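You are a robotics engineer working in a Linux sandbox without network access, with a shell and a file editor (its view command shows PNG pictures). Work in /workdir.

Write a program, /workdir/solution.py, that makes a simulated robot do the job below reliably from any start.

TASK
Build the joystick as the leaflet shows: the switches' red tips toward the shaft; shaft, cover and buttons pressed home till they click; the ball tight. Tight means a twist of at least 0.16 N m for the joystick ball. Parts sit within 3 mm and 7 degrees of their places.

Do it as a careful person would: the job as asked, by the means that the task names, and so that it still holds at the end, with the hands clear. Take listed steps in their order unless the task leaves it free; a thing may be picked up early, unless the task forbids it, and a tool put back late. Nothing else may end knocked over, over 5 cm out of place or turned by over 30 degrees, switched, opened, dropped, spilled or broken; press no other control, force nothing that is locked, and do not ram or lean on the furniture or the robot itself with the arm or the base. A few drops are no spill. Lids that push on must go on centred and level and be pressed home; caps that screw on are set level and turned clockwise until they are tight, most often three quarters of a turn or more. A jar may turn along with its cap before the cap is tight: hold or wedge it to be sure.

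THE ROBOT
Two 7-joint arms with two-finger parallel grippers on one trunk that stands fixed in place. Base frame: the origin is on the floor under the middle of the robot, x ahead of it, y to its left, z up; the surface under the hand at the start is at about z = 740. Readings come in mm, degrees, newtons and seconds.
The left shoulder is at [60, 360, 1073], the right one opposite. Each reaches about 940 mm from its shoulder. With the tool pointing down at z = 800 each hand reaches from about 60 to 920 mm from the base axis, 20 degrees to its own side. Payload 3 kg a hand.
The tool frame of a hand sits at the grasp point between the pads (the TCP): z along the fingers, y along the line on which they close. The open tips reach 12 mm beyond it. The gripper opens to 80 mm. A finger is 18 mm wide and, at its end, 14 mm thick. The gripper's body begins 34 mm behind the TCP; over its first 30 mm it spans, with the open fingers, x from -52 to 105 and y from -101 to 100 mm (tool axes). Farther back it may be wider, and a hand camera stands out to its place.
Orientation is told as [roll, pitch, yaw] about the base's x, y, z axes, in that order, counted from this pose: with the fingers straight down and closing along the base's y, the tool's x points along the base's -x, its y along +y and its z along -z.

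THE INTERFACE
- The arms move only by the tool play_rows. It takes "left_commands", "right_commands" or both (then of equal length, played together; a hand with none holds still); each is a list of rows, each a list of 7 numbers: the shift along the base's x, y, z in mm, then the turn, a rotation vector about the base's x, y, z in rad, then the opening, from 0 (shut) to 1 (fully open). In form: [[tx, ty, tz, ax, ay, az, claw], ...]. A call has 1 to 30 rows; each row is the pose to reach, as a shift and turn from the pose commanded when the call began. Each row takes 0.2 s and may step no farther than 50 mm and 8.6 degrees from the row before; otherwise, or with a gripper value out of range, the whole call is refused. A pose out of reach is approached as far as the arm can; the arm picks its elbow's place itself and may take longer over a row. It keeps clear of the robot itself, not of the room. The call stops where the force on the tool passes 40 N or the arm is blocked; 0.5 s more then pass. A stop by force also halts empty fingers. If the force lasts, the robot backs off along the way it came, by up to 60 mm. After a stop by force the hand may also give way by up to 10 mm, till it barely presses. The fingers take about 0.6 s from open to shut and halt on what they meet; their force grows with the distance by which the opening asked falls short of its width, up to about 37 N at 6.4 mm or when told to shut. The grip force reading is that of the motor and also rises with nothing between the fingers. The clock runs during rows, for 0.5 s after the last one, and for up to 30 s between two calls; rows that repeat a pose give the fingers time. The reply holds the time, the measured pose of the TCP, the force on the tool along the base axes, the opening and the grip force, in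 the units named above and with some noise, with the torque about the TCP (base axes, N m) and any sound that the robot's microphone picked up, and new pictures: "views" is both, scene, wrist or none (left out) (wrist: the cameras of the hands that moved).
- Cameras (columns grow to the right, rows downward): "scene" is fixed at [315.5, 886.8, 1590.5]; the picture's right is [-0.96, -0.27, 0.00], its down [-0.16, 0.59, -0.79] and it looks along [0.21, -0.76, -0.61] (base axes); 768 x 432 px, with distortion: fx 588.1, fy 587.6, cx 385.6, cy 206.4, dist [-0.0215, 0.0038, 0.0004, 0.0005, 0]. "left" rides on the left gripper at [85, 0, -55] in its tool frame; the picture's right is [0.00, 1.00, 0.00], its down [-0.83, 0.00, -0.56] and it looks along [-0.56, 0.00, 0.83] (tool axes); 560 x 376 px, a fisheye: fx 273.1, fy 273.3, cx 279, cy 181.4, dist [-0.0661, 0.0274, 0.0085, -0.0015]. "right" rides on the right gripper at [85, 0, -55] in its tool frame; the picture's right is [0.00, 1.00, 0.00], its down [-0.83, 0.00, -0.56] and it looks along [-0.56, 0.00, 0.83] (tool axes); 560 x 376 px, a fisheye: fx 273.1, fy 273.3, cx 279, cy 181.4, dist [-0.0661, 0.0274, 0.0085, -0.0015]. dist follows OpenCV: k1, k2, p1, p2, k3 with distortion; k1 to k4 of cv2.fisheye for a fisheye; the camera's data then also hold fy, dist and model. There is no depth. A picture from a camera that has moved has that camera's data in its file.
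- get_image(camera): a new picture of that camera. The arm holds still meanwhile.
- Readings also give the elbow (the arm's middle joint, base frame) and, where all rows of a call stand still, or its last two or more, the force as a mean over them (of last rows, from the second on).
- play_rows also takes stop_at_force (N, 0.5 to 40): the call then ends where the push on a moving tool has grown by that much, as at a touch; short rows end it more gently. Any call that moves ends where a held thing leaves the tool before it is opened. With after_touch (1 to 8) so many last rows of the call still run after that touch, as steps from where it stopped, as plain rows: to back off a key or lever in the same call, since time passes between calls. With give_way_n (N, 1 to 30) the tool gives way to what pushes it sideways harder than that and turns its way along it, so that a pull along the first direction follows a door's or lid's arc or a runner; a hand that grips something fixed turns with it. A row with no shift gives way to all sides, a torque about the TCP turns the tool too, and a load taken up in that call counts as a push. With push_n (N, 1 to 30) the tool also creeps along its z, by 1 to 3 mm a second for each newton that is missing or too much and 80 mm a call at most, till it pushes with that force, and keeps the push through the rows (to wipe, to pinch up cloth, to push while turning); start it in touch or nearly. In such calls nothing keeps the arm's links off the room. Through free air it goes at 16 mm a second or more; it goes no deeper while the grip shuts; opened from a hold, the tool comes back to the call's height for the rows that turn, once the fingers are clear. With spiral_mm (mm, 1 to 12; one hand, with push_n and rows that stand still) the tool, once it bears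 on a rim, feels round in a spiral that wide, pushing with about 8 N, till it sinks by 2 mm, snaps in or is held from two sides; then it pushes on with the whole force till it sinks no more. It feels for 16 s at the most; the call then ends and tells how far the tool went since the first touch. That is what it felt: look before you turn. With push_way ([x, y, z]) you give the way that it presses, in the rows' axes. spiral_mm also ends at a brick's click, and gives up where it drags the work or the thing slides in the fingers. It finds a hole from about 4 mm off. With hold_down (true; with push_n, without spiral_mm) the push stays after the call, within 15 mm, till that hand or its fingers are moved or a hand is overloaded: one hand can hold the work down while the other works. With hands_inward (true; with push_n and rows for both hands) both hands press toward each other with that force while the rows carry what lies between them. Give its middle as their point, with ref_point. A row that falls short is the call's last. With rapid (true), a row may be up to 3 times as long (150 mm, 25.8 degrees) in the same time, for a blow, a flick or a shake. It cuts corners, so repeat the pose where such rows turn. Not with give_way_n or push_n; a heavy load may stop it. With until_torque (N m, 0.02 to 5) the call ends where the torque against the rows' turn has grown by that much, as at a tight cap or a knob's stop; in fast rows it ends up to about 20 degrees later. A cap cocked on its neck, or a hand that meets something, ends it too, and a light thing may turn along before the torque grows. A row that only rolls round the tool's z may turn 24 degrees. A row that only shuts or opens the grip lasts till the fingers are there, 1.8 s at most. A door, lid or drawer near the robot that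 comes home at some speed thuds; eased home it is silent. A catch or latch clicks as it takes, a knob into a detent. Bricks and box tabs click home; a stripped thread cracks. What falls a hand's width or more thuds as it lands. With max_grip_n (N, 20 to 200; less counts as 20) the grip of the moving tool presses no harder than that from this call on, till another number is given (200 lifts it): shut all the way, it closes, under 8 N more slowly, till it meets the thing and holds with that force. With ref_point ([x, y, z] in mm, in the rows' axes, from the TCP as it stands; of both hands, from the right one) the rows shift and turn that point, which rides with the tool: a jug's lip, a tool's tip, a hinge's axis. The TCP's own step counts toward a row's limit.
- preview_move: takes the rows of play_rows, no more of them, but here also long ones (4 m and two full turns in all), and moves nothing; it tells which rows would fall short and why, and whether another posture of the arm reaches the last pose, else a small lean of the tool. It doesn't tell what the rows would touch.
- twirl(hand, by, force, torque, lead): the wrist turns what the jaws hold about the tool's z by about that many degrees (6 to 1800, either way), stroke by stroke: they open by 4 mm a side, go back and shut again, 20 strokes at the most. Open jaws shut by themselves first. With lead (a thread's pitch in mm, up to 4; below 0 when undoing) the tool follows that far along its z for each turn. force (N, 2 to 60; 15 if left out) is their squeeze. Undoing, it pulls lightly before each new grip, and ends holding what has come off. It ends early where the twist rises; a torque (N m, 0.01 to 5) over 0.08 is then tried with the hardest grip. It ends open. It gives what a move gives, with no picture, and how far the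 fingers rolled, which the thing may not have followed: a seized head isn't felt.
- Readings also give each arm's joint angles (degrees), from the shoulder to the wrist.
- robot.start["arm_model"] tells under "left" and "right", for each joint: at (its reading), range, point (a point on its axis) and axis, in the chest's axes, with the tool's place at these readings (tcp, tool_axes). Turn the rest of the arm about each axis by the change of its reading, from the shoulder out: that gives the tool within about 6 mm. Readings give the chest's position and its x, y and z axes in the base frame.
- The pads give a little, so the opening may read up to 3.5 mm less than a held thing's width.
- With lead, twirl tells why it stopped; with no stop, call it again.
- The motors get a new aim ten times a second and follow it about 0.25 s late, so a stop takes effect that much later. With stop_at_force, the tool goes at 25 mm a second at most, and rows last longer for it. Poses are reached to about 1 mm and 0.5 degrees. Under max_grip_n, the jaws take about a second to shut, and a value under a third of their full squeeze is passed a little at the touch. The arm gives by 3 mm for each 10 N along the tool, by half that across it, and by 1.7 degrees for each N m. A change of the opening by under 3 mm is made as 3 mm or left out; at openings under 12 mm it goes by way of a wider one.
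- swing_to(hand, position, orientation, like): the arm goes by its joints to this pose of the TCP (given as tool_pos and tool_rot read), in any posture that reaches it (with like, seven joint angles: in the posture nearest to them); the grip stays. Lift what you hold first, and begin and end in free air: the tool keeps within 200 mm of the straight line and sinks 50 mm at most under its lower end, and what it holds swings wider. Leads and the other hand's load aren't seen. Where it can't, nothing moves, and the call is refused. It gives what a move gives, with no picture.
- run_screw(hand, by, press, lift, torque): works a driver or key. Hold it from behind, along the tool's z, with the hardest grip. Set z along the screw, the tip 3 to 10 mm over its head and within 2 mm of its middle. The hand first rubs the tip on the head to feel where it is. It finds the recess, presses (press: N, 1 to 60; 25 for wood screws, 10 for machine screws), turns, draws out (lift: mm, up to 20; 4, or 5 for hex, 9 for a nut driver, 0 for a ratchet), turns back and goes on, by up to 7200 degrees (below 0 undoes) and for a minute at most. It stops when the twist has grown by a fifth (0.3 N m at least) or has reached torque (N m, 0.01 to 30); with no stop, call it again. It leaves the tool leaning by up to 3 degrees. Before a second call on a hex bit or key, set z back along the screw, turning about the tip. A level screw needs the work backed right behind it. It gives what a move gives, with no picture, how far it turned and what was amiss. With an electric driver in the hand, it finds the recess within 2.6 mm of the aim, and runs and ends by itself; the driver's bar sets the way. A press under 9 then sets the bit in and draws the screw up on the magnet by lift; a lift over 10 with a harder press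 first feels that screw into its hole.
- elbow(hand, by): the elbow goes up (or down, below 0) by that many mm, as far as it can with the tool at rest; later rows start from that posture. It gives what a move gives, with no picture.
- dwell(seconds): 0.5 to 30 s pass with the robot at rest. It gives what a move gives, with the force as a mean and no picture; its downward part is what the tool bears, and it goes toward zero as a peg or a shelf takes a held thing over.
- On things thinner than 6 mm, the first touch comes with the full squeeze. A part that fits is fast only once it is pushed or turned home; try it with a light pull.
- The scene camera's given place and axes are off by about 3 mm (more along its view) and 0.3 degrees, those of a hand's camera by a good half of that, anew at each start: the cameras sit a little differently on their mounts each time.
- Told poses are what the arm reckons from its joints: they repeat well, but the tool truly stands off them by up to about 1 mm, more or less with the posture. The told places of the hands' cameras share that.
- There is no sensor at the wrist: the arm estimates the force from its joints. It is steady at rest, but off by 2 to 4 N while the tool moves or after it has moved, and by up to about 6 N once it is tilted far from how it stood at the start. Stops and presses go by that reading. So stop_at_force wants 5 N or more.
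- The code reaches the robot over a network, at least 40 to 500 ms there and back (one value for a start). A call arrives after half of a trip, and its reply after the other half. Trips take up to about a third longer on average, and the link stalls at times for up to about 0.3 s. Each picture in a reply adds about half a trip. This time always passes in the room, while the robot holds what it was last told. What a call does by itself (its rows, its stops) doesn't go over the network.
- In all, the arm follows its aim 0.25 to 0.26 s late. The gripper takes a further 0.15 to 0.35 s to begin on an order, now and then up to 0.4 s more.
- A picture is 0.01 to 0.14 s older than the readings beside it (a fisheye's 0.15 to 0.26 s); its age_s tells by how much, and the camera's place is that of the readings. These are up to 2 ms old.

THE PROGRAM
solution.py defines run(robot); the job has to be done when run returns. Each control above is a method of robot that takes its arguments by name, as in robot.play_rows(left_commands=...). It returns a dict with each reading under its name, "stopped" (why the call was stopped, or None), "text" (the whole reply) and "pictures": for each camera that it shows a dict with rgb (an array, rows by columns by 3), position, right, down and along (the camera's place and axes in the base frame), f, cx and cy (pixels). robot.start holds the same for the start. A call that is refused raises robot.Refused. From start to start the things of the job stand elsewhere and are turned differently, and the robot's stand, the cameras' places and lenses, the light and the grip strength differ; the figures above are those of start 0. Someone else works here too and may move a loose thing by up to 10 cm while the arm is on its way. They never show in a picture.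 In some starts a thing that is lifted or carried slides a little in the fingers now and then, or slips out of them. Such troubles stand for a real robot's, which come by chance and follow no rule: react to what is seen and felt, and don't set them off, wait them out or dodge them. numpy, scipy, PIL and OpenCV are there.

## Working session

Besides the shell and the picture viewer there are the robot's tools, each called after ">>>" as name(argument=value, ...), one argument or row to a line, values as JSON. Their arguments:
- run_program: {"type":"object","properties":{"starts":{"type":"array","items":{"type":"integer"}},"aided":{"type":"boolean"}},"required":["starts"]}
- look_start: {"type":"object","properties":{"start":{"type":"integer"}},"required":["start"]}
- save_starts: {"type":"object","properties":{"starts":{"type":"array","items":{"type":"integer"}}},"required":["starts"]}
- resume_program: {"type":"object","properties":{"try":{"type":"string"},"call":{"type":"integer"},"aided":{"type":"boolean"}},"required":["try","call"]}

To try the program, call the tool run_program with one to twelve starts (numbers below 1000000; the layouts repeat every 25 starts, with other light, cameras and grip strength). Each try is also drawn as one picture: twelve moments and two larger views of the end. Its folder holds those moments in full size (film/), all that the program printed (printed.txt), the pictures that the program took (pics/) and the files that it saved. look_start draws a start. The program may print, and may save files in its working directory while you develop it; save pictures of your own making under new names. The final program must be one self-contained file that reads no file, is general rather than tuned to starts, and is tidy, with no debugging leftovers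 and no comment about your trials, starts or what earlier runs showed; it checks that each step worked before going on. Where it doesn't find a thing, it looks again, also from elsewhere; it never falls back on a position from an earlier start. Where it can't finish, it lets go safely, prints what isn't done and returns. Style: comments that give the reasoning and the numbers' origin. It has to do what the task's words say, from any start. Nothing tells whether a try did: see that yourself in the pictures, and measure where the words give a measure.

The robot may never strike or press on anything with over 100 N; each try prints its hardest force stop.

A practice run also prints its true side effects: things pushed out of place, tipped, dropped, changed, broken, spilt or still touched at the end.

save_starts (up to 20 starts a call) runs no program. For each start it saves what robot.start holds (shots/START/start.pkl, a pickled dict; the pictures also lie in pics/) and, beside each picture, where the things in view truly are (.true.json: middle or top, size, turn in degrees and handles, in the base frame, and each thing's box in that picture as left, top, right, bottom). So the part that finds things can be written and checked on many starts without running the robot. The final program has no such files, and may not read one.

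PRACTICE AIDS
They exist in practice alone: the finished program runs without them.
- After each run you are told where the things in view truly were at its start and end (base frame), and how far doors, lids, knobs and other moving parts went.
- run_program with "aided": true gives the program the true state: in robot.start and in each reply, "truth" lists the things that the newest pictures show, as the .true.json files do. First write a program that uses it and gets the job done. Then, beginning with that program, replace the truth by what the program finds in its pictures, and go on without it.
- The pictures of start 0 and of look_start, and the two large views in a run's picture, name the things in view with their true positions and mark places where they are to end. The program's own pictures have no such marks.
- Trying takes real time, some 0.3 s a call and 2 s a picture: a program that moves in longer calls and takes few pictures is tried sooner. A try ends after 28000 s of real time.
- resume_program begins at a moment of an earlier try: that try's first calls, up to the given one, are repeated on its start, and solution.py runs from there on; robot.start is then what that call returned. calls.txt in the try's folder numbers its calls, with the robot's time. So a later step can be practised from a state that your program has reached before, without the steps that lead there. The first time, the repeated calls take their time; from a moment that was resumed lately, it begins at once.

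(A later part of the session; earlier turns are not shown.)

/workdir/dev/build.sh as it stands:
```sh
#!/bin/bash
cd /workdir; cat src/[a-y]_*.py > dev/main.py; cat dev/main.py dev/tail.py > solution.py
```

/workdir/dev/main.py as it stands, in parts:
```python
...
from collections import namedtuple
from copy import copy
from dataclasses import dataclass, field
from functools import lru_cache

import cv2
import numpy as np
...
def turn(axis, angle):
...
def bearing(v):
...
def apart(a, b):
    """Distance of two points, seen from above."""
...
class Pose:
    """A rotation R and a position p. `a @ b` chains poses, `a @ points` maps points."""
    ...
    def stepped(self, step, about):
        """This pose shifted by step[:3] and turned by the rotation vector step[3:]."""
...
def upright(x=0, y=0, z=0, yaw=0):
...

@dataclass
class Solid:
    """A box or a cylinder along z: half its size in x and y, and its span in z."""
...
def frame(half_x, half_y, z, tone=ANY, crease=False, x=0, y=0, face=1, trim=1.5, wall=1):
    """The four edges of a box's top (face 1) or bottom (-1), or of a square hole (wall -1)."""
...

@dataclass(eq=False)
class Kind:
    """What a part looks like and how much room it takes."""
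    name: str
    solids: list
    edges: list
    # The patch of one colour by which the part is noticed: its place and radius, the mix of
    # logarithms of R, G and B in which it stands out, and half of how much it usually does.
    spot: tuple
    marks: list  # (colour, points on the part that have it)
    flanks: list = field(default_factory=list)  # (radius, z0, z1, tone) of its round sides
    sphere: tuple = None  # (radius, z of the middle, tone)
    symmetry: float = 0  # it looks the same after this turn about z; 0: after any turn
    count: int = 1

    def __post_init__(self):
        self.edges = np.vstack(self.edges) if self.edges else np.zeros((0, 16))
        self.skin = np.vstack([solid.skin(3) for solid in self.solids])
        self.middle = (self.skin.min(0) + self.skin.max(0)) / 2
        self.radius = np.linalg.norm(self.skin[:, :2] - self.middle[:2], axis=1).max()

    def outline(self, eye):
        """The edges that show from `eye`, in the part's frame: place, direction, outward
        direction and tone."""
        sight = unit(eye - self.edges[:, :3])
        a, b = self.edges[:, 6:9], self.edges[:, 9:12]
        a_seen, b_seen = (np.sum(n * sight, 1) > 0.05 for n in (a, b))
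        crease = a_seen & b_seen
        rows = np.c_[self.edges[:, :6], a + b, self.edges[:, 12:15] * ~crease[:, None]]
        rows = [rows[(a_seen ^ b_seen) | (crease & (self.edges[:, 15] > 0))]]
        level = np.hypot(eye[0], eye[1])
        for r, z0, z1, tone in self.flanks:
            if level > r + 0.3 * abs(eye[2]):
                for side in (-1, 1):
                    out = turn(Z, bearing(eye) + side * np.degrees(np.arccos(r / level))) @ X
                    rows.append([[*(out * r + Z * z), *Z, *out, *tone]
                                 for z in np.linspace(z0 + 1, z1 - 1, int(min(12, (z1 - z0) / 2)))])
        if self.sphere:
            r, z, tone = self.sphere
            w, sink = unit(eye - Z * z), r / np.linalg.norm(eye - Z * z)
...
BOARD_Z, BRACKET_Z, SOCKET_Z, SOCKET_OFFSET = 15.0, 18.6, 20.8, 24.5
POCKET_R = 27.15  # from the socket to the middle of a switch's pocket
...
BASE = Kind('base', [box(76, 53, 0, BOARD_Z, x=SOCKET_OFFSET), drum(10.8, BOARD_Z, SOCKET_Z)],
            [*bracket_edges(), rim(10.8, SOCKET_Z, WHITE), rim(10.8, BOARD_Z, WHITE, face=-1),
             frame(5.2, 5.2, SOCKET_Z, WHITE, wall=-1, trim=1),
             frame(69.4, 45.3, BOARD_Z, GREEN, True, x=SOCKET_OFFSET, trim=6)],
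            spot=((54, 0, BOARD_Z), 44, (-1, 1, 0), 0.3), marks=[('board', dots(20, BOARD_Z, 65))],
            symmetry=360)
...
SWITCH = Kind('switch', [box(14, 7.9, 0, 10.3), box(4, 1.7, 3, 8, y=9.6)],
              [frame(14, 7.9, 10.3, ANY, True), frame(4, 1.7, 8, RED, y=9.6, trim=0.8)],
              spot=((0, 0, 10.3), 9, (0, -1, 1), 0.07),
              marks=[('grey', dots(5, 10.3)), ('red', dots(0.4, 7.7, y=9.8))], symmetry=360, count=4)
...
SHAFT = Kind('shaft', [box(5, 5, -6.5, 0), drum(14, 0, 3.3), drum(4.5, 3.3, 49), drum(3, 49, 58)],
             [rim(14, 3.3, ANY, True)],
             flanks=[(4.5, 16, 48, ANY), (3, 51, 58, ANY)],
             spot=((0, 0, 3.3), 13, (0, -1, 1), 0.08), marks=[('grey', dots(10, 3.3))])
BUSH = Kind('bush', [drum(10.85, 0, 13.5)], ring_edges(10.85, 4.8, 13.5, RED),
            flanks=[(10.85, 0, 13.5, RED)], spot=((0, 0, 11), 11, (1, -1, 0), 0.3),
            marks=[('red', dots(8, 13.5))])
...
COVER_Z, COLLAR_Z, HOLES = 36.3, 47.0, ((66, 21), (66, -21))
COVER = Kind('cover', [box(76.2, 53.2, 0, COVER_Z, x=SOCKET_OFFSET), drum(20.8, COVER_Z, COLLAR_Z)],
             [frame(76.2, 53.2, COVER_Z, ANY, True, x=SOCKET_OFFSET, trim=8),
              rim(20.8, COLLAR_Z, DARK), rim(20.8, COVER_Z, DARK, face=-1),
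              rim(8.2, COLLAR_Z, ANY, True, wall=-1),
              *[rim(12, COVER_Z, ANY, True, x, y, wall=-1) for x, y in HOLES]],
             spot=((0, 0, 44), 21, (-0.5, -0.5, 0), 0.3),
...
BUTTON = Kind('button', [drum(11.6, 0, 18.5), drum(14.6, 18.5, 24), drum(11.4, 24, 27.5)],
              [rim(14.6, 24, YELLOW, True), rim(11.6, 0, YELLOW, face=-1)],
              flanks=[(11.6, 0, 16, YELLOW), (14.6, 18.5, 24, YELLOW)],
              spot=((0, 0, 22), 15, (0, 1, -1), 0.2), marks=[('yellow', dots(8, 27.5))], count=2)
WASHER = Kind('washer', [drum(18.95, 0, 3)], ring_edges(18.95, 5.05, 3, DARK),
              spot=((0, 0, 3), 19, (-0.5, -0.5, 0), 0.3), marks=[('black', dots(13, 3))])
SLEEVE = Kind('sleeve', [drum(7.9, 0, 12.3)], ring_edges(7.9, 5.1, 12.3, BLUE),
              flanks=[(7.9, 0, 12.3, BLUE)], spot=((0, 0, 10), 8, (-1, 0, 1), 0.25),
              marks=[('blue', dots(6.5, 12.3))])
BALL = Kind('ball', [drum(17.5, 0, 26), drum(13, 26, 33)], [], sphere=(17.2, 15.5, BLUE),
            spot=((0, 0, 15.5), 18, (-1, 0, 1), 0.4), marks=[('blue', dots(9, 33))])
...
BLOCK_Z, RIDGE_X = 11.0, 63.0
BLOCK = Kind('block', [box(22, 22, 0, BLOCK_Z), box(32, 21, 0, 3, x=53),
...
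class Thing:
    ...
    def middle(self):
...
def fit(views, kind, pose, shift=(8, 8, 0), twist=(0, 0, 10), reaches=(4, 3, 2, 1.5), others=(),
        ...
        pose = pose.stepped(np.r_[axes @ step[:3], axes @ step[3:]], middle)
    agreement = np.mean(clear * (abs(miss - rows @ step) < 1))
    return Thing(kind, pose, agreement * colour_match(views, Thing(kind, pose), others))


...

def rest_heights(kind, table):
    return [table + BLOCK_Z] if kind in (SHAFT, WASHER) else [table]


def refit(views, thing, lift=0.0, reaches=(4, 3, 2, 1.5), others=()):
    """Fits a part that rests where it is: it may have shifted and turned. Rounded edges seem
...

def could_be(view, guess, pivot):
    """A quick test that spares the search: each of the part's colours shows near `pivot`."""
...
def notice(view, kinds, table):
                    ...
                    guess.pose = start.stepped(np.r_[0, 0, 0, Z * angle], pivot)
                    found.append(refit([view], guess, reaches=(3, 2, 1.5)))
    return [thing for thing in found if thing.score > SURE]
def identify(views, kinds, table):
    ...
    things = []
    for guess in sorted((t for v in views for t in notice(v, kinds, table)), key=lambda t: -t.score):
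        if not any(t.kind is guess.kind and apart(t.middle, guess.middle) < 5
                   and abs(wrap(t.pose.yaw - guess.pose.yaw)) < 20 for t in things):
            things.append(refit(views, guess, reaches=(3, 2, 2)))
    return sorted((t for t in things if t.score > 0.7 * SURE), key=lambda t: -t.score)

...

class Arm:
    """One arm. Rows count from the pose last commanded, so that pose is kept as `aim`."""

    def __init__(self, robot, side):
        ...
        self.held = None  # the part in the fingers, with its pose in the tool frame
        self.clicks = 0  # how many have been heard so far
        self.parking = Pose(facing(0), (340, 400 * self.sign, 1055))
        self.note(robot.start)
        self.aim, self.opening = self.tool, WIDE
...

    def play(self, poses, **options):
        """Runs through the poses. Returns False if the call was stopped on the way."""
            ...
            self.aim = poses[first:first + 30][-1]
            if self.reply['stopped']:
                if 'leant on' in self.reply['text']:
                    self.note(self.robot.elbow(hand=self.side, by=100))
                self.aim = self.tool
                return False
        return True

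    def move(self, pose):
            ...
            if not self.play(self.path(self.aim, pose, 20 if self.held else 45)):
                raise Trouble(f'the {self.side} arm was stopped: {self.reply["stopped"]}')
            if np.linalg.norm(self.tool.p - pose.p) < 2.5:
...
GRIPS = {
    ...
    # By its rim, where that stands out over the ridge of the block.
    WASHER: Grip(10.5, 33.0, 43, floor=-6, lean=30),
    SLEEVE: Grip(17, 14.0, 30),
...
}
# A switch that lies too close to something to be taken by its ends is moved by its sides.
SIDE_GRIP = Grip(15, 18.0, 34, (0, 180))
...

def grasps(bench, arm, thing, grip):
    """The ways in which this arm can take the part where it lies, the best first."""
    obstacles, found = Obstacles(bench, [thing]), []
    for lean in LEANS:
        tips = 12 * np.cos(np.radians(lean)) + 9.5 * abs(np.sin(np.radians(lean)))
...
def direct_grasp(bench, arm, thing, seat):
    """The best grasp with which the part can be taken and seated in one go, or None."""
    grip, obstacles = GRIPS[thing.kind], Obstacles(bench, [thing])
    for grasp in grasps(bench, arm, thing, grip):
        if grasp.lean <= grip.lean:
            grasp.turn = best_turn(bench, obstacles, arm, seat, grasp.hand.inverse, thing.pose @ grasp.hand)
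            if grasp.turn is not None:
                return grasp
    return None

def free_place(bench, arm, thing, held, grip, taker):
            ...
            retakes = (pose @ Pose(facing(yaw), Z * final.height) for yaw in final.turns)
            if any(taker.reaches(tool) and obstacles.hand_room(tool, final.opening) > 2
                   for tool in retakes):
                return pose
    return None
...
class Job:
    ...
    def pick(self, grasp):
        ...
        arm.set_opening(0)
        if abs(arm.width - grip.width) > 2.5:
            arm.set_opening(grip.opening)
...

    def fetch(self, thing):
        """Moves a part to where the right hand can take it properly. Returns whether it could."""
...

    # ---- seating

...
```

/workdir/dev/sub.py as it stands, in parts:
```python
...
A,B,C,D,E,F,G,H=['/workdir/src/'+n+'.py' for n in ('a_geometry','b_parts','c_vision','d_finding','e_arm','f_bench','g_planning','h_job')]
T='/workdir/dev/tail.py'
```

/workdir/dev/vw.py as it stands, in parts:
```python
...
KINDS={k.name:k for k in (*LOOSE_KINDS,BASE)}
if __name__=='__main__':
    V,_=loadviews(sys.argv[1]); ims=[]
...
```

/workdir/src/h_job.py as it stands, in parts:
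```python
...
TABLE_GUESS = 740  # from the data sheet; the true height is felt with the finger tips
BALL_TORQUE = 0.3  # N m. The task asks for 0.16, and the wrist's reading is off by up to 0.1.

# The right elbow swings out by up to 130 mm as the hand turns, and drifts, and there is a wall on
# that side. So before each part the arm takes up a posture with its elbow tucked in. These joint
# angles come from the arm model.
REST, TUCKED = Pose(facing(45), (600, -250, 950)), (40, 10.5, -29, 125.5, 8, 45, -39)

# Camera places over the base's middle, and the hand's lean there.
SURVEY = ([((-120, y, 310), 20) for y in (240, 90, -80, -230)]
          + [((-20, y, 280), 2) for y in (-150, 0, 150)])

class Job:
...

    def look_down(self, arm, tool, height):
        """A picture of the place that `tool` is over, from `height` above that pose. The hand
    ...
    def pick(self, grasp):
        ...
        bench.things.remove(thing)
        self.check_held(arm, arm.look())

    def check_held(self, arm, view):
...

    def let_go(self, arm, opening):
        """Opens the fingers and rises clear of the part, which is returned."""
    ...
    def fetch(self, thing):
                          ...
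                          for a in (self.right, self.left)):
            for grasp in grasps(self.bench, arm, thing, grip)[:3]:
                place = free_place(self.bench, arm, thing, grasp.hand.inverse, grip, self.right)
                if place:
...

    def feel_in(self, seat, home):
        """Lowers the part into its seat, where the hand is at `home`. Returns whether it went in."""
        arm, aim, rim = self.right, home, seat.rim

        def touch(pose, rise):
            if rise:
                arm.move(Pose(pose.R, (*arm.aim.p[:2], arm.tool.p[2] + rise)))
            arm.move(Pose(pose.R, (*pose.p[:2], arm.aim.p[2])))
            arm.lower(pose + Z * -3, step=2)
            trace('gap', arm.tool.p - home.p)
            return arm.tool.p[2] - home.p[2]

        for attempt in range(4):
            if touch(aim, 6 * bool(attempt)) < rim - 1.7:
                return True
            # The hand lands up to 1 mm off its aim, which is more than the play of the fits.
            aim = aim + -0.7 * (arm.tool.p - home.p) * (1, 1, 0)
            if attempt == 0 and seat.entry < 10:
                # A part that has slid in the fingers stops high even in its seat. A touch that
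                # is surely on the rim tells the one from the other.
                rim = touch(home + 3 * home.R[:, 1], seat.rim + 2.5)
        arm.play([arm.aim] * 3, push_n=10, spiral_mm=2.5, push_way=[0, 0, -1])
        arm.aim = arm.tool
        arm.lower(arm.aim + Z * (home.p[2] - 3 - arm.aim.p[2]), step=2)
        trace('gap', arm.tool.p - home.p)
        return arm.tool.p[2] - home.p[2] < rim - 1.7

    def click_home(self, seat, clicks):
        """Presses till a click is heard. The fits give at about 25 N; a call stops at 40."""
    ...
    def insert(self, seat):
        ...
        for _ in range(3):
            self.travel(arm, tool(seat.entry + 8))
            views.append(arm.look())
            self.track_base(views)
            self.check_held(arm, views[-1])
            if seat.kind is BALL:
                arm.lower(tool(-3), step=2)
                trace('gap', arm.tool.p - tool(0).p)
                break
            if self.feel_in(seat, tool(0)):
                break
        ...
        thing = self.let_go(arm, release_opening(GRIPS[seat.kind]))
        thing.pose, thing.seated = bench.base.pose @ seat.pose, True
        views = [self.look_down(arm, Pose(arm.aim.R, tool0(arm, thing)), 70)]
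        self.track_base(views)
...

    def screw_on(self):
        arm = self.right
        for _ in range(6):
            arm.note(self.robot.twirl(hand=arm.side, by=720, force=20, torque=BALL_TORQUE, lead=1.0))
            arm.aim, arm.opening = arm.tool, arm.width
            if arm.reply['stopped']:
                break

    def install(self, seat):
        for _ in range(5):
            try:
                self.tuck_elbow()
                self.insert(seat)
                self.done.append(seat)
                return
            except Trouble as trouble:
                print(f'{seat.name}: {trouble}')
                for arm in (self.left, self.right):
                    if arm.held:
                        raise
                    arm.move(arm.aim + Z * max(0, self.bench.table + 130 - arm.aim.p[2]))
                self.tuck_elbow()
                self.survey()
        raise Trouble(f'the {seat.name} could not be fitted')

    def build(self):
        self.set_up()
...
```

```bash
cd /workdir && cp -r src src_023 && cat > /tmp/e1.py <<'EOF'
import sys; sys.path.insert(0,'/workdir/dev')
from sub import *
# colours only where a part is noticed
sub(C,"""    agreement = np.mean(clear * (abs(miss - rows @ step) < 1))
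    return Thing(kind, pose, agreement * colour_match(views, Thing(kind, pose), others))
""","""    return Thing(kind, pose, np.mean(clear * (abs(miss - rows @ step) < 1)))
""")
sub(D,'''def could_be(''','''def vouch(views, guess, reaches):
    """Fits a guess, and scores it by its colours as well as by its edges."""
    thing = refit(views, guess, reaches=reaches)
    thing.score *= colour_match(views, thing)
    return thing


def could_be(''')
sub(D,"found.append(refit([view], guess, reaches=(3, 2, 1.5)))","found.append(vouch([view], guess, (3, 2, 1.5)))")
sub(D,"things.append(refit(views, guess, reaches=(3, 2, 2)))","things.append(vouch(views, guess, (3, 2, 2)))")
sub(D,"key=lambda t: -t.score)\n\n\n\ndef choose","key=lambda t: -t.score)\n\n\ndef choose")
sub(D,"""def rest_heights(kind, table):
    return [table + BLOCK_Z] if kind in (SHAFT, WASHER) else [table]
""","""def rest_heights(kind, table):
    \"\"\"The shaft and the washer come on the block, and the cover may be on the base already.\"\"\"
    rises = {SHAFT: [BLOCK_Z], WASHER: [BLOCK_Z], COVER: [0, COVER_SEAT]}
    return [table + rise for rise in rises.get(kind, [0])]
""") if 0 else None
# arm
sub(E,"self.parking = Pose(facing(0), (340, 400 * self.sign, 1055))",
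"""# Where it waits for the other arm. The right one keeps its elbow off the wall there.
        self.parking = Pose(facing(0), (340, 400, 1055)) if side == 'left' else REST + (0, -120, 30)""")
sub(E,'''class Arm:
''','''# The right elbow swings out by up to 130 mm as the hand turns, and drifts, and there is a wall on
# that side. So before each part the arm takes up a posture with its elbow tucked in. These joint
# angles come from the arm model.
REST, TUCKED = Pose(facing(45), (600, -250, 950)), (40, 10.5, -29, 125.5, 8, 45, -39)


class Arm:
''')
between(H,"# The right elbow swings out","# Camera places over","")
sub(E,'''            if self.reply['stopped']:
                if 'leant on' in self.reply['text']:
                    self.note(self.robot.elbow(hand=self.side, by=100))
                self.aim = self.tool
                return False
''','''            if self.reply['stopped']:
                self.aim, self.stopped = self.tool, self.reply['stopped']
                if 'leant on' in self.reply['text']:
                    self.note(self.robot.elbow(hand=self.side, by=100))
                return False
''')
sub(E,'''{self.reply["stopped"]}')''','''{self.stopped}')''')
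sub(E,"        self.clicks = 0  # how many have been heard so far\n","        self.clicks = 0  # how many have been heard so far\n        self.stopped = None  # why a call was last stopped\n")
sub(E,'''    def play(self, poses''','''    def confirms(self, *poses):
        """Whether the robot's own preview finds the way through these poses in reach."""
        way = [pose for a, b in zip((self.aim, *poses), poses) for pose in self.path(a, b, 45)]
        way = way[::-(len(way) // 30 + 1)][::-1]
        return 'fall short' not in self.robot.preview_move(**self.rows(way))['text']

    def play(self, poses''')
# planning
sub(G,"WASHER: Grip(10.5, 33.0, 43, floor=-6, lean=30)","WASHER: Grip(10.5, 35.2, 46, floor=-6, lean=30)")
between(G,"@dataclass(eq=False)\nclass Seat:","@dataclass\nclass Grasp",'''@dataclass(eq=False)
class Seat:
    """A part's place in the finished joystick, in the base's frame."""
    name: str
    kind: Kind
    pose: Pose
    entry: float  # from this far above its place the part is guided by a pocket, hole or the shaft
    # The part is in if the hand comes down to within this of its place. A ledge stops it higher.
    inside: float
    ledge: float = None  # that ledge's height, if a part that has slid could be taken to be on it
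    turns: tuple = EVERY_15  # with which it fits
    short: float = 0  # it is let go this far above its place, and slides home
    clicks: bool = False


SHAFT_TOP = SOCKET_Z + 58
COVER_SEAT = 8.5
COLLAR_TOP = COVER_SEAT + COLLAR_Z
# In the order of the leaflet. Each switch is turned so that its red tip points at the shaft.
SEATS = [
    *[Seat(f'switch {n + 1}', SWITCH, upright(yaw=90 * n) @ upright(POCKET_R, 0, BOARD_Z, 90),
           BRACKET_Z - BOARD_Z, 1.3, ledge=4, turns=(0,)) for n in range(4)],
    Seat('shaft', SHAFT, upright(z=SOCKET_Z), 6.5, 4.3, ledge=6.5, turns=(0, 90, 180, 270),
         short=1.5, clicks=True),
    # The gripper's body would meet the shaft's top before the bush is down.
    Seat('bush', BUSH, upright(z=25.3), SHAFT_TOP - 25.3, 20, short=5),
    Seat('cover', COVER, upright(z=COVER_SEAT), SHAFT_TOP - COVER_SEAT - COVER_Z + 4, 3.8, ledge=6.5,
         turns=(0,), short=1.5, clicks=True),
    *[Seat(f'button {n + 1}', BUTTON, upright(*hole, COVER_SEAT + COVER_Z - 18.5), 18.5, 12,
           short=5, clicks=True) for n, hole in enumerate(HOLES)],
    # The finger tips reach below the washer and meet the collar first.
    Seat('washer', WASHER, upright(z=COLLAR_TOP), SHAFT_TOP - COLLAR_TOP, 9, short=6),
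    Seat('sleeve', SLEEVE, upright(z=COLLAR_TOP + 3), SHAFT_TOP - COLLAR_TOP - 3, 7.5, short=1),
    # The ball is set on the end of the thread, and goes 6 mm farther down as it is screwed on.
    Seat('ball', BALL, upright(z=SHAFT_TOP - 1.3), 1.3, np.inf),
]


''')
sub(G,'''    grip, obstacles = GRIPS[thing.kind], Obstacles(bench, [thing])
    for grasp in grasps(bench, arm, thing, grip):
        if grasp.lean <= grip.lean:
            grasp.turn = best_turn(bench, obstacles, arm, seat, grasp.hand.inverse, thing.pose @ grasp.hand)
            if grasp.turn is not None:
                return grasp
''','''    # The shaft passes between the fingers, with more room than a map of heights can show.
    grip = GRIPS[thing.kind]
    obstacles = Obstacles(bench, [thing, *(t for t in bench.things if t.kind is SHAFT and t.seated)])
    for grasp in grasps(bench, arm, thing, grip):
        if grasp.lean <= grip.lean:
            tool = thing.pose @ grasp.hand
            grasp.turn = best_turn(bench, obstacles, arm, seat, grasp.hand.inverse, tool)
            if grasp.turn is not None and arm.confirms(tool + Z * 60, tool):
                return grasp
''')
sub(G,'''            if any(taker.reaches(tool) and obstacles.hand_room(tool, final.opening) > 2
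                   for tool in retakes):
''','''            if any(taker.reaches(tool) and obstacles.hand_room(tool, final.opening) > 2
                   for tool in retakes) and arm.confirms(pose @ held.inverse):
''')
# job
sub(H,"BALL_TORQUE = 0.3  # N m. The task asks for 0.16, and the wrist's reading is off by up to 0.1.",
"TIGHT = 0.16  # N m, as the task asks\nBALL_TORQUE = 0.3  # where screwing stops: on the move, the wrist's reading is off by 0.1 or so")
between(H,"        self.check_held(arm, arm.look())\n","    def let_go(","\n")
sub(H,"            self.check_held(arm, views[-1])\n","")
sub(H,'''            for grasp in grasps(self.bench, arm, thing, grip)[:3]:
''','''            ways = (grasp for grasp in grasps(self.bench, arm, thing, grip)
                    if arm.confirms(thing.pose @ grasp.hand + Z * 75, thing.pose @ grasp.hand))
            for grasp in islice(ways, 3):
''')
sub(A,"from copy import copy\n","")
sub(A,"from functools import lru_cache\n","from functools import lru_cache\nfrom itertools import islice\n")
between(H,"    def feel_in(","    def click_home(",'''    def feel_in(self, seat, home):
        """Lowers the part into its seat, where the hand is at `home`. Returns whether it went in."""
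        arm, aim, inside = self.right, home, seat.inside

        def touch(pose, rise):
            if rise:
                arm.move(Pose(pose.R, (*arm.aim.p[:2], arm.tool.p[2] + rise)))
            arm.move(Pose(pose.R, (*pose.p[:2], arm.aim.p[2])))
            arm.lower(pose + Z * -3, step=2)
            trace('gap', arm.tool.p - home.p)
            return arm.tool.p[2] - home.p[2]

        for attempt in range(4):
            if touch(aim, 6 * bool(attempt)) < inside:
                return True
            # The hand lands up to 1 mm off its aim, which is more than the play of the fits.
            aim = aim + -0.7 * (arm.tool.p - home.p) * (1, 1, 0)
            if attempt == 0 and seat.ledge:
                # A part that has slid down in the fingers stops high even in its seat. A touch
                # that is surely on the ledge tells how far it has slid.
                inside += max(touch(home + 3 * home.R[:, 1], seat.ledge + 2.5) - seat.ledge, 0)
        arm.play([arm.aim] * 3, push_n=10, spiral_mm=2.5, push_way=[0, 0, -1])
        arm.aim = arm.tool
        arm.lower(arm.aim + Z * (home.p[2] - 3 - arm.aim.p[2]), step=2)
        trace('gap', arm.tool.p - home.p)
        return arm.tool.p[2] - home.p[2] < inside

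''')
between(H,'''            if seat.kind is BALL:
                arm.lower(tool(-3)''',"            if self.feel_in(","")
sub(H,"self.travel(arm, tool(seat.entry + 8))","self.travel(arm, tool(seat.entry + 10))")
between(H,"    def screw_on(","    def install(",'''    def screw_on(self):
        arm = self.right
        for _ in range(8):  # six turns bring the ball down
            arm.note(self.robot.twirl(hand=arm.side, by=720, force=20, torque=BALL_TORQUE, lead=1.0))
            arm.aim, arm.opening = arm.tool, arm.width
            if arm.reply['stopped'] and self.twist_held() >= TIGHT:
                return
        raise Trouble('the ball does not get tight')

    def twist_held(self):
        """Twists the ball till the pads slip, which they do at about 0.35 N m. Pushing down
        keeps the base from turning along. The twist is how much the reading, which is steady
        at rest, falls when the fingers open."""
        arm, start = self.right, self.right.aim
        arm.set_opening(0)
        arm.play([start] * 3 + [start.stepped(np.r_[0, 0, 0, -Z * np.radians(n)], start.p)
                                for n in range(1, 13)], push_n=10)
        arm.settle()
        twist = arm.reply['right_moment'][2]
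        arm.aim = arm.tool
        arm.set_opening(release_opening(GRIPS[BALL]))
        arm.settle()
        trace('note', 'twist %.2f' % (twist - arm.reply['right_moment'][2]))
        return twist - arm.reply['right_moment'][2]

''')
sub(H,'''        thing.pose, thing.seated = bench.base.pose @ seat.pose, True
''','''        thing.pose, thing.seated = bench.base.pose @ seat.pose + Z * -6.2 * (seat.kind is BALL), True
''')
sub(H,'''    def look_down(self''','''    def look_round(self, point):
        """Pictures of a place from four sides."""
        arm, views = self.right, []
        self.tuck_elbow()
        for yaw in (170, 80, -10, -100):
            R = facing(bearing(point - arm.shoulder) + yaw)
            self.travel(arm, clear_above(self.bench, arm, arm.within_reach(Pose(R, point + Z * 65))))
            views.append(arm.look())
        return views

    def look_down(self''')
EOF
python /tmp/e1.py && dev/build.sh && python -c "import sys; sys.path.insert(0,'dev'); import main" && grep -n "Z \* -6.2" src/h_job.py; cat dev/t9.py | head -40
```

```text
295:        thing.pose, thing.seated = bench.base.pose @ seat.pose + Z * -6.2 * (seat.kind is BALL), True
# dry run of the planner on the stored benches
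from util import *
import main,time
B=pickle.load(open('dev/bench.pkl','rb')); KN={k.name:k for k in (*LOOSE_KINDS,BASE)}
class R: start={'text':'',**{s+k:v for s,y in (('left',400),('right',-400)) for k,v in (('_tool_rot',[0,0,0]),('_tool_pos',[340,y,1055]),('_width',80))}}
for d,(corner,clutter,mat,things) in B.items():
    t0=time.time()
    T=[Thing(KN[n],p,s) for n,p,s in things]; T[0].seated=True
    b=Bench(T[0]); b.things=T; b.clutter=clutter; b.mat=mat
    blk=b.loose(BLOCK)[0]
    for t in T:
        if t.kind in (SHAFT,WASHER): t.pose=upright(*t.pose.p,blk.pose.yaw)
    job=Job(R); job.bench=b; out=[]
    def pick(g):
        b.things.remove(g.thing); g.arm.held=Thing(g.thing.kind,g.hand.inverse)
        room=Obstacles(b).hand_room(g.thing.pose@g.hand,g.grip.opening)
        out.append(f'{g.thing.kind.name[:3]}{"L" if g.arm is job.left else ""}{"S" if g.grip is SIDE_GRIP else ""}{"/%d"%g.lean if g.lean else ""}{"!%d"%room if room<4 else ""}')
    def put(arm,pose,grip): b.things.append(Thing(arm.held.kind,pose)); arm.held=None; out[-1]+='>'
    job.pick=pick; job.tuck_elbow=lambda:0; job.put_down=put; main.trace=lambda *a:None
    job.gather()
    for seat in SEATS:
        try: pick(job.choose_grasp(seat))
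        except Trouble as e: out.append('FAIL '+str(e))
        job.right.held=None; b.things.append(Thing(seat.kind,b.base.pose@seat.pose,seated=True))
    print(d[9:],*out,round(time.time()-t0))
```

```bash
cd /workdir && sed -i 's/    job=Job(R); job.bench=b; out=\[\]/    main.Arm.confirms=lambda *a:True; job=Job(R); job.bench=b; out=[]/' dev/t9.py && python dev/t9.py
```

```text
start1 swi swi swi swi sha bus cov but but was!1 sle bal 4
start10 but/30> swi swi swi swi!3 sha/10 bus cov/20> cov but but was!1 sle bal 5
start13 swi swi swi FAIL there is no way to get at the switch sha/10 bus cov/20> cov but but was/20!1 sle bal 5
start14 bal/20!3> swi swi/10> swi swiS!3> swi FAIL there is no way to get at the switch sha bus cov but but/10> but was!1 sle bal 7
start15 bus/10> swi swi swiS/10!2> swi!3 swi/40!1> swi sha bus cov/20> cov but butL> but was!1 sle bal 7
start20 bal/30> swi swi swi swi!2 sha bus cov but but was!1 sle bal 5
start23 but/10> swi swi swi swi/20> swi sha bus cov/20> cov but but was!1 sle bal 6
start3 but/10> but> swi swi swi swi!3 sha bus cov but but was!1 sle bal 5
start5 swi swi swi swi!3 sha bus cov but but was!1 sle bal 4
start7 but/10> swi swi swi!3 FAIL there is no way to get at the switch sha bus covL> cov but but was!1 sle bal 5
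start9 but/30> swi swi swi swi/20!3> swi sha bus cov/20> cov but but was!1 sle bal 6
```

```bash
cd /workdir && cat > dev/t10.py <<'EOF'
from util import *
import main
B=pickle.load(open('dev/bench.pkl','rb')); KN={k.name:k for k in (*LOOSE_KINDS,BASE)}
class R: start={'text':'',**{s+k:v for s,y in (('left',400),('right',-400)) for k,v in (('_tool_rot',[0,0,0]),('_tool_pos',[340,y,1055]),('_width',80))}}
def benchpic(b,sc=1):
    h=Obstacles(b).heights[0]-b.table
    im=cv2.applyColorMap(np.uint8(np.clip(h*3,0,255)),cv2.COLORMAP_TURBO); im[(h<2)&b.mat]=(60,90,60)
    im=np.ascontiguousarray(im[::-1,::-1])
    for t in b.things:
        i,j=b.cells(t.middle); cv2.putText(im,t.kind.name[:3],(b.SIZE[1]-int(j)+10,b.SIZE[0]-int(i)),0,0.4,(255,255,255))
    return im[150:720,130:1030]
if __name__=='__main__':
  ims=[]
  for d,(corner,clutter,mat,things) in B.items():
    if d[9:] not in ('start13','start14','start7'): continue
    T=[Thing(KN[n],p,s) for n,p,s in things]; T[0].seated=True
    b=Bench(T[0]); b.things=T; b.clutter=clutter; b.mat=mat
    job=Job(R); ims.append(benchpic(b))
    print(d, ps(T[0]))
    for t in b.loose(SWITCH):
        print(' ',ps(t),[(len(g),round(g[0].merit,1) if g else None) for g in (grasps(b,a,t,gr) for a in (job.right,job.left) for gr in (GRIPS[SWITCH],SIDE_GRIP))])
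  cv2.imwrite('m.png',np.vstack(ims))
EOF
python dev/t10.py
```

```text
runs/013_start13 base (780.08,-205.29,740.00) yaw -90.0 tilt 0.0 s=1.00
  switch (668.67,-253.74,740.00) yaw -55.4 tilt 0.0 s=0.93 [(5, np.float64(5.0)), (13, np.float64(5.0)), (0, None), (2, np.float64(0.5))]
  switch (576.90,-147.78,740.00) yaw -54.0 tilt 0.0 s=0.87 [(13, np.float64(5.0)), (14, np.float64(5.0)), (13, np.float64(5.0)), (10, np.float64(5.0))]
  switch (735.49,-337.86,740.00) yaw 173.3 tilt 0.0 s=0.85 [(13, np.float64(5.0)), (0, None), (0, None), (0, None)]
  switch (879.15,-191.87,740.00) yaw -154.3 tilt 0.0 s=0.84 [(0, None), (1, np.float64(0.4)), (0, None), (0, None)]
runs/013_start14 base (729.44,-207.02,740.00) yaw -90.1 tilt 0.0 s=1.00
  switch (605.98,-31.66,740.00) yaw 100.8 tilt 0.0 s=0.96 [(0, None), (0, None), (0, None), (0, None)]
  switch (846.95,-192.87,740.00) yaw 98.2 tilt 0.0 s=0.90 [(2, np.float64(0.4)), (0, None), (0, None), (0, None)]
  switch (637.99,-144.88,740.00) yaw -94.8 tilt 0.0 s=0.90 [(0, None), (9, np.float64(4.5)), (0, None), (2, np.float64(4.2))]
  switch (620.72,-438.85,740.00) yaw -69.8 tilt 0.0 s=0.83 [(7, np.float64(5.0)), (14, np.float64(5.0)), (0, None), (0, None)]
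runs/013_start7 base (779.93,-105.33,740.00) yaw -89.9 tilt 0.0 s=1.00
  switch (600.31,-320.25,740.00) yaw 93.3 tilt 0.0 s=0.91 [(12, np.float64(5.0)), (14, np.float64(5.0)), (0, None), (0, None)]
  switch (922.01,-217.49,740.00) yaw 121.1 tilt 0.0 s=0.89 [(0, None), (0, None), (0, None), (0, None)]
  switch (687.31,-309.93,740.00) yaw -54.9 tilt 0.0 s=0.87 [(7, np.float64(4.5)), (14, np.float64(5.0)), (0, None), (0, None)]
  switch (593.11,-248.10,740.00) yaw 33.7 tilt 0.0 s=0.75 [(14, np.float64(5.0)), (7, np.float64(5.0)), (6, np.float64(3.5)), (0, None)]
```

View /workdir/m.png

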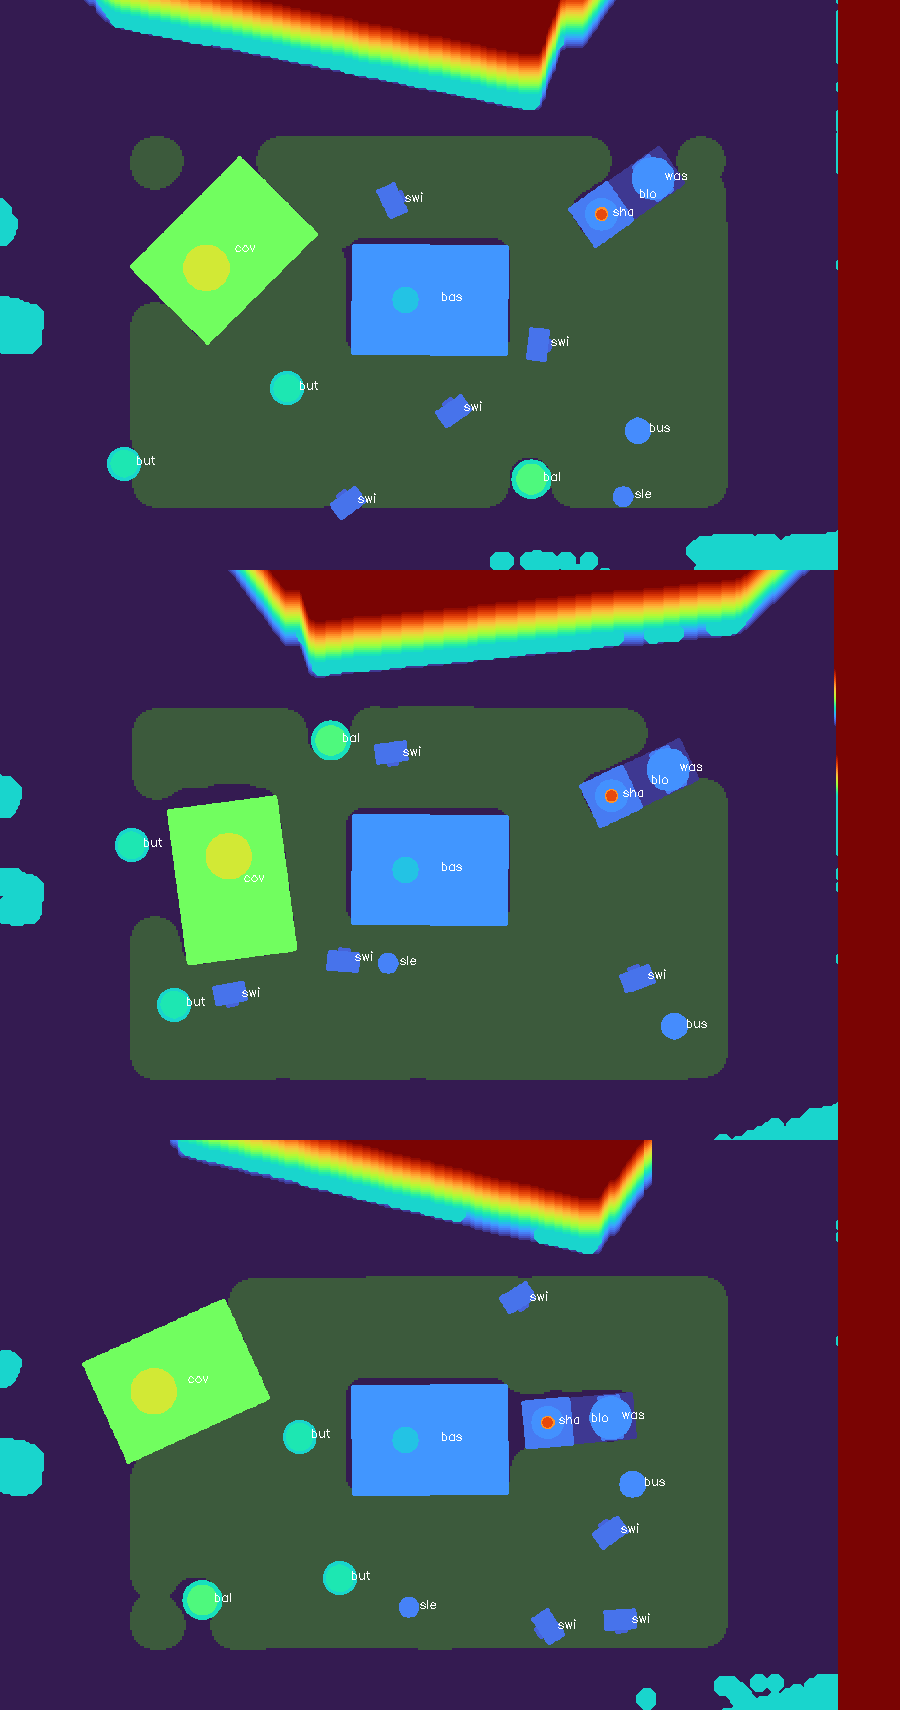

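```bash
cd /workdir && cat > /tmp/e2.py <<'EOF'
import sys; sys.path.insert(0,'/workdir/dev')
from sub import *
between(G,"# A switch that lies too close","@dataclass(eq=False)\nclass Seat",'''# A switch whose ends can't be got at is first moved by its sides, or by opposite corners.
SPARE_GRIPS = {SWITCH: [Grip(15, 18.0, 34, (0, 180)), Grip(15, 29.3, 46, (60, 120, 240, 300))]}


''')
sub(G,'''def grasps(bench, arm, thing, grip):
    """The ways in which this arm can take the part where it lies, the best first."""
    obstacles, found = Obstacles(bench, [thing]), []
''','''def grasps(obstacles, arm, thing, grip):
    """The ways in which this arm can take the part where it lies, the best first."""
    found = []
''')
sub(G,"for grasp in grasps(bench, arm, thing, grip):","for grasp in grasps(Obstacles(bench, [thing]), arm, thing, grip):")
sub(H,"abs(arm.width - grip.width) > 2.5","abs(arm.width - grip.width) > 3")
between(H,"    def fetch(","    # ---- seating",'''    def ways_to_take(self, thing, without=()):
        """All grasps of a part, if the things in `without` were gone: by its usual grip first."""
        obstacles = Obstacles(self.bench, [thing, *without])
        for grip in (GRIPS[thing.kind], *SPARE_GRIPS.get(thing.kind, [])):
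            for arm in (self.right, self.left):
                ways = ((grasp, thing.pose @ grasp.hand) for grasp in grasps(obstacles, arm, thing, grip))
                yield from islice((grasp for grasp, tool in ways if arm.confirms(tool + Z * 60, tool)), 3)

    def fetch(self, thing):
        """Moves a part to where the right hand can take it properly. Returns whether it could."""
        for grasp in self.ways_to_take(thing):
            place = free_place(self.bench, grasp.arm, thing, grasp.hand.inverse, grasp.grip, self.right)
            if place:
                trace('fetch', grasp.arm.side, thing, grasp.lean, place.p)
                self.pick(grasp)
                self.put_down(grasp.arm, place, grasp.grip)
                self.tuck_elbow()
                return True
        return False

    def make_room(self, thing):
        """Moves a neighbour that keeps the fingers from a part. Returns whether it could."""
        near = sorted((other for other in self.bench.things if other is not thing and not other.seated
                       and other.kind not in (BLOCK, SHAFT) and apart(other.middle, thing.middle) < 200),
                      key=lambda other: apart(other.middle, thing.middle))
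        return any(any(self.ways_to_take(thing, [other])) and self.fetch(other) for other in near)

    def gather(self):
        """Small parts far behind the base can be reached only with the hand leaning over it, so
        they are brought nearer while the base is still flat. The tall ones go first."""
        for kind in (BALL, BUTTON, BUSH, SLEEVE, SWITCH):
            for thing in self.bench.loose(kind):
                tool = Pose(facing(0), thing.pose.p + Z * GRIPS[kind].height)
                if max(arm.spare_reach(tool) for arm in (self.left, self.right)) < 5:
                    self.fetch(thing)

    def choose_grasp(self, seat):
        """How the right hand is to take a part for the seat. It is fetched first if need be."""
        for _ in range(4):
            things = self.bench.loose(seat.kind)
            if not things:
                raise Trouble(f'no loose {seat.kind.name} is to be seen')
            options = [direct_grasp(self.bench, self.right, thing, seat) for thing in things]
            if any(options):
                return max(filter(None, options), key=lambda grasp: grasp.merit)
            if not any(map(self.fetch, things)) and not any(map(self.make_room, things)):
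                break
        raise Trouble(f'there is no way to get at the {seat.kind.name}')

''')
EOF
python /tmp/e2.py && dev/build.sh && sed -i 's/"S" if g.grip is SIDE_GRIP else ""/"" if g.grip is GRIPS[g.thing.kind] else "S" if g.grip.width<20 else "D"/' dev/t9.py && python dev/t9.py; ls shots | head -30
```

```text
start1 swi swi swi swi sha bus cov but but was!1 sle bal 4
start10 but/30> swi swi swi swi!3 sha/10 bus cov/20> cov but but was!1 sle bal 5
start13 swiS/20!1> swi swi swi swi sha/10 bus cov/20> cov but but was/20!1 sle bal 5
start14 bal/20!3> swi/10> swi swi swiD!1> swi swiS!3> swi sha bus cov but but/10> but was!1 sle bal 6
start15 bus/10> swiS/10!2> swi swi swi!3 swi/40!1> swi sha bus cov/20> cov but butL> but was!1 sle bal 6
start20 bal/30> swi swi swi swi!2 sha bus cov but but was!1 sle bal 4
start23 but/10> swi/20> swi swi swi swi sha bus cov/20> cov but but was!1 sle bal 5
start3 but/10> but> swi swi swi swi!3 sha bus cov but but was!1 sle bal 5
start5 swi swi swi swi!3 sha bus cov but but was!1 sle bal 4
start7 but/10> swiD/40> swi swi swi swi!3 sha bus covL> cov but but was!1 sle bal 5
start9 but/30> swi/20!3> swi swi swi swi sha bus cov/20> cov but but was!1 sle bal 5
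0
1
10
11
12
13
14
15
16
17
18
19
2
20
21
22
23
24
3
4
5
6
7
8
9
```

```bash
cd /workdir && cat > dev/t11.py <<'EOF'
# planner on random layouts
from util import *
import main,time,sys
from multiprocessing import Pool
B=pickle.load(open('dev/bench.pkl','rb')); KN={k.name:k for k in (*LOOSE_KINDS,BASE)}
class R: start={'text':'',**{s+k:v for s,y in (('left',400),('right',-400)) for k,v in (('_tool_rot',[0,0,0]),('_tool_pos',[340,y,1055]),('_width',80))}}
def foot(t): return (t.pose@t.kind.skin)[::2,:2]
from scipy.spatial import cKDTree
def gap(a,b): return cKDTree(foot(a)).query(foot(b))[0].min()
def stats():
    for d,(corner,clutter,mat,things) in B.items():
        T=[Thing(KN[n],p,s) for n,p,s in things if n not in('shaft','washer')]
        g=sorted((round(gap(a,b)),a.kind.name,b.kind.name) for i,a in enumerate(T) for b in T[:i])
        print(d,g[:3],[(t.kind.name[:3],*(t.middle-T[0].middle)[:2].round().astype(int).tolist()) for t in T if t.kind in (COVER,BLOCK)], max(apart(t.middle,(60,-360)) for t in T if t.kind is not COVER).round())
def layout(seed):
    rng=np.random.default_rng(seed); corner,clutter,mat,things=list(B.values())[seed%len(B)]
    base=Thing(BASE,things[0][1],seated=True); b=Bench(base); b.clutter=clutter; b.mat=mat
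    for k in (COVER,BLOCK,BALL,BUTTON,BUTTON,BUSH,SLEEVE,*[SWITCH]*4):
        while 1:
            m=base.middle[:2]+(rng.uniform(-200,150),rng.uniform(-290,290)); Rm=turn(Z,rng.uniform(0,360))
            if k is COVER and m[1]<base.middle[1]: continue
            if k is BLOCK and m[1]>base.middle[1]: continue
            t=Thing(k,Pose(Rm,np.r_[m,b.table]-(Rm@k.middle)*(1,1,0))); f=foot(t)-base.middle[:2]
            if f[:,0].min()>-215 and f[:,0].max()<165 and f[:,1].min()>-320 and f[:,1].max()<345 and all(gap(t,o)>GAP and not overlap(t,o) for o in b.things): break
        b.things.append(t)
        if k is BLOCK: b.things+= [Thing(SHAFT,t.pose@upright(z=BLOCK_Z)),Thing(WASHER,t.pose@upright(RIDGE_X,0,BLOCK_Z))]
    return b
GAP=18
def one(seed):
    b=layout(seed); main.Arm.confirms=lambda *a:True; job=Job(R); job.bench=b; out=[]
    def pick(g):
        b.things.remove(g.thing); g.arm.held=Thing(g.thing.kind,g.hand.inverse)
        room=Obstacles(b).hand_room(g.thing.pose@g.hand,g.grip.opening)
        out.append(f'{g.thing.kind.name[:3]}{"L" if g.arm is job.left else ""}{"" if g.grip is GRIPS[g.thing.kind] else "S" if g.grip.width<20 else "D"}{"/%d"%g.lean if g.lean else ""}{"!%d"%room if room<4 else ""}')
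    def put(arm,pose,grip): b.things.append(Thing(arm.held.kind,pose)); arm.held=None; out[-1]+='>'
    job.pick=pick; job.tuck_elbow=lambda:0; job.put_down=put; main.trace=lambda *a:None
    job.gather()
    for seat in SEATS:
        try: pick(job.choose_grasp(seat))
        except Trouble as e:
            out.append('FAIL '+str([ (t.middle.round()[:2].tolist(),round(t.pose.yaw)) for t in b.loose(seat.kind)])+seat.name); break
        job.right.held=None; b.things.append(Thing(seat.kind,b.base.pose@seat.pose,seated=True))
    return f'{seed} B{b.base.middle[:2].round()} '+' '.join(out)
if __name__=='__main__':
    if len(sys.argv)<2: stats()
    else:
        with Pool() as p: L=p.map(one,range(int(sys.argv[1])))
        print(*[l for l in L if 'FAIL' in l],sep='\n'); print(sum('FAIL' in l for l in L),len(L))
EOF
nproc; python dev/t11.py; time OMP_NUM_THREADS=1 python dev/t11.py 66
```

```text
2
runs/012_start1 [(19, 'switch', 'bush'), (30, 'block', 'base'), (38, 'sleeve', 'base')] [('cov', 93, 198), ('blo', 7, -162)] 696.0
runs/013_start10 [(27, 'bush', 'base'), (39, 'switch', 'base'), (40, 'switch', 'sleeve')] [('cov', 11, 212), ('blo', 86, -202)] 873.0
runs/013_start13 [(23, 'switch', 'base'), (30, 'switch', 'base'), (41, 'cover', 'base')] [('cov', 50, 206), ('blo', 104, -197)] 837.0
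runs/013_start14 [(23, 'switch', 'sleeve'), (27, 'button', 'cover'), (27, 'switch', 'cover')] [('cov', -10, 198), ('blo', 87, -210)] 831.0
runs/013_start15 [(30, 'button', 'switch'), (38, 'switch', 'base'), (39, 'switch', 'switch')] [('cov', 82, 191), ('blo', 17, -191)] 889.0
runs/013_start20 [(20, 'block', 'switch'), (26, 'bush', 'switch'), (33, 'switch', 'switch')] [('cov', -115, 241), ('blo', 2, -199)] 871.0
runs/013_start23 [(28, 'ball', 'base'), (36, 'button', 'cover'), (36, 'switch', 'switch')] [('cov', 72, 258), ('blo', -7, -201)] 840.0
runs/013_start3 [(25, 'switch', 'button'), (33, 'switch', 'base'), (35, 'button', 'button')] [('cov', 66, 282), ('blo', 29, -197)] 804.0
runs/013_start5 [(29, 'block', 'base'), (36, 'switch', 'base'), (37, 'ball', 'base')] [('cov', -32, 278), ('blo', 67, -160)] 696.0
runs/013_start7 [(18, 'block', 'base'), (26, 'bush', 'switch'), (36, 'button', 'cover')] [('cov', 59, 254), ('blo', 20, -149)] 872.0
runs/013_start9 [(29, 'switch', 'base'), (34, 'button', 'switch'), (35, 'button', 'base')] [('cov', -66, 280), ('blo', 22, -206)] 873.0
1 B[ 780. -181.] swiS/30> swi swi swi FAIL [([881.0, 38.0], 170)]switch 4
10 B[ 780. -130.] but/10> swi swi swi swi sha/20 bus bal> bal> bal> bal> FAIL [([821.0, 68.0], 153)]cover
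12 B[ 780. -181.] swi swi swi swi sha bus cov/30> cov but but was!1 sle FAIL [([892.0, -68.0], 25)]ball
13 B[ 780. -230.] sle/10> swi swi swi cov> swiS/20!2> swi sha/10 bus cov but but FAIL [([883.0, -273.0], 96)]washer
16 B[ 680. -131.] swi swi swi swi sha FAIL [([804.0, -349.0], -121)]bush
20 B[ 780. -130.] sle/10> swiS/20> swi swiS> swi but> swiS/40> swi FAIL [([891.0, -66.0], 101)]switch 4
21 B[ 780. -130.] bus/20> sle/30> swi swi swi FAIL [([920.0, 47.0], 78)]switch 4
24 B[ 780. -230.] but/20> bus/10> swi swi swi!2 swi!1 sha bus cov but but was!1 sle FAIL [([878.0, -25.0], -148)]ball
26 B[ 730. -130.] but/20> bus/10> swi swi swi swiL> swi sha bus but> but> but> but> FAIL [([779.0, 51.0], -163)]cover
27 B[ 680. -131.] swi swi swiS!3> swi FAIL [([826.0, -193.0], -114)]switch 4
29 B[ 730. -281.] sle/30> swi/20> swi swi swi swi!2 sha bus cov but but FAIL [([741.0, -405.0], 97)]washer
31 B[ 780. -130.] but/30> swi/10> swi swi swi FAIL [([923.0, 99.0], 96)]switch 4
32 B[ 780. -130.] swi/10!1> swiD/30!1> swi swi swi swi sha bus cov/30> cov but FAIL [([927.0, -132.0], -25)]button 2
34 B[ 780. -181.] bal/30> but/30> swi swi!1 FAIL [([909.0, 70.0], -58), ([887.0, -45.0], -113)]switch 3
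43 B[ 780. -130.] bus/20> swi swi swi!3 FAIL [([911.0, -133.0], 113)]switch 4
45 B[ 780. -181.] but/30> bus/20> swi swi FAIL [([902.0, 17.0], 70), ([902.0, -129.0], 42)]switch 3
53 B[ 780. -130.] bal/30> sle/20> swi swi swi!3 swiS> swi sha bus but> sle> sle> sle> FAIL [([853.0, 100.0], -106)]cover
54 B[ 780. -130.] but/30> swiLS/30> swi swi swi!2 FAIL [([923.0, 32.0], -99)]switch 4
56 B[ 780. -181.] bal/30!1> swi swiS> swi swiS> swi FAIL [([899.0, -387.0], -22)]switch 4
64 B[ 780. -130.] balL/20> but/20> swiL> swi swi cov> cov> cov> cov> FAIL [([847.0, -16.0], -162), ([930.0, -43.0], -155)]switch 3
20 66
real	2m45.082s
user	4m48.433s
sys	0m26.598s
```

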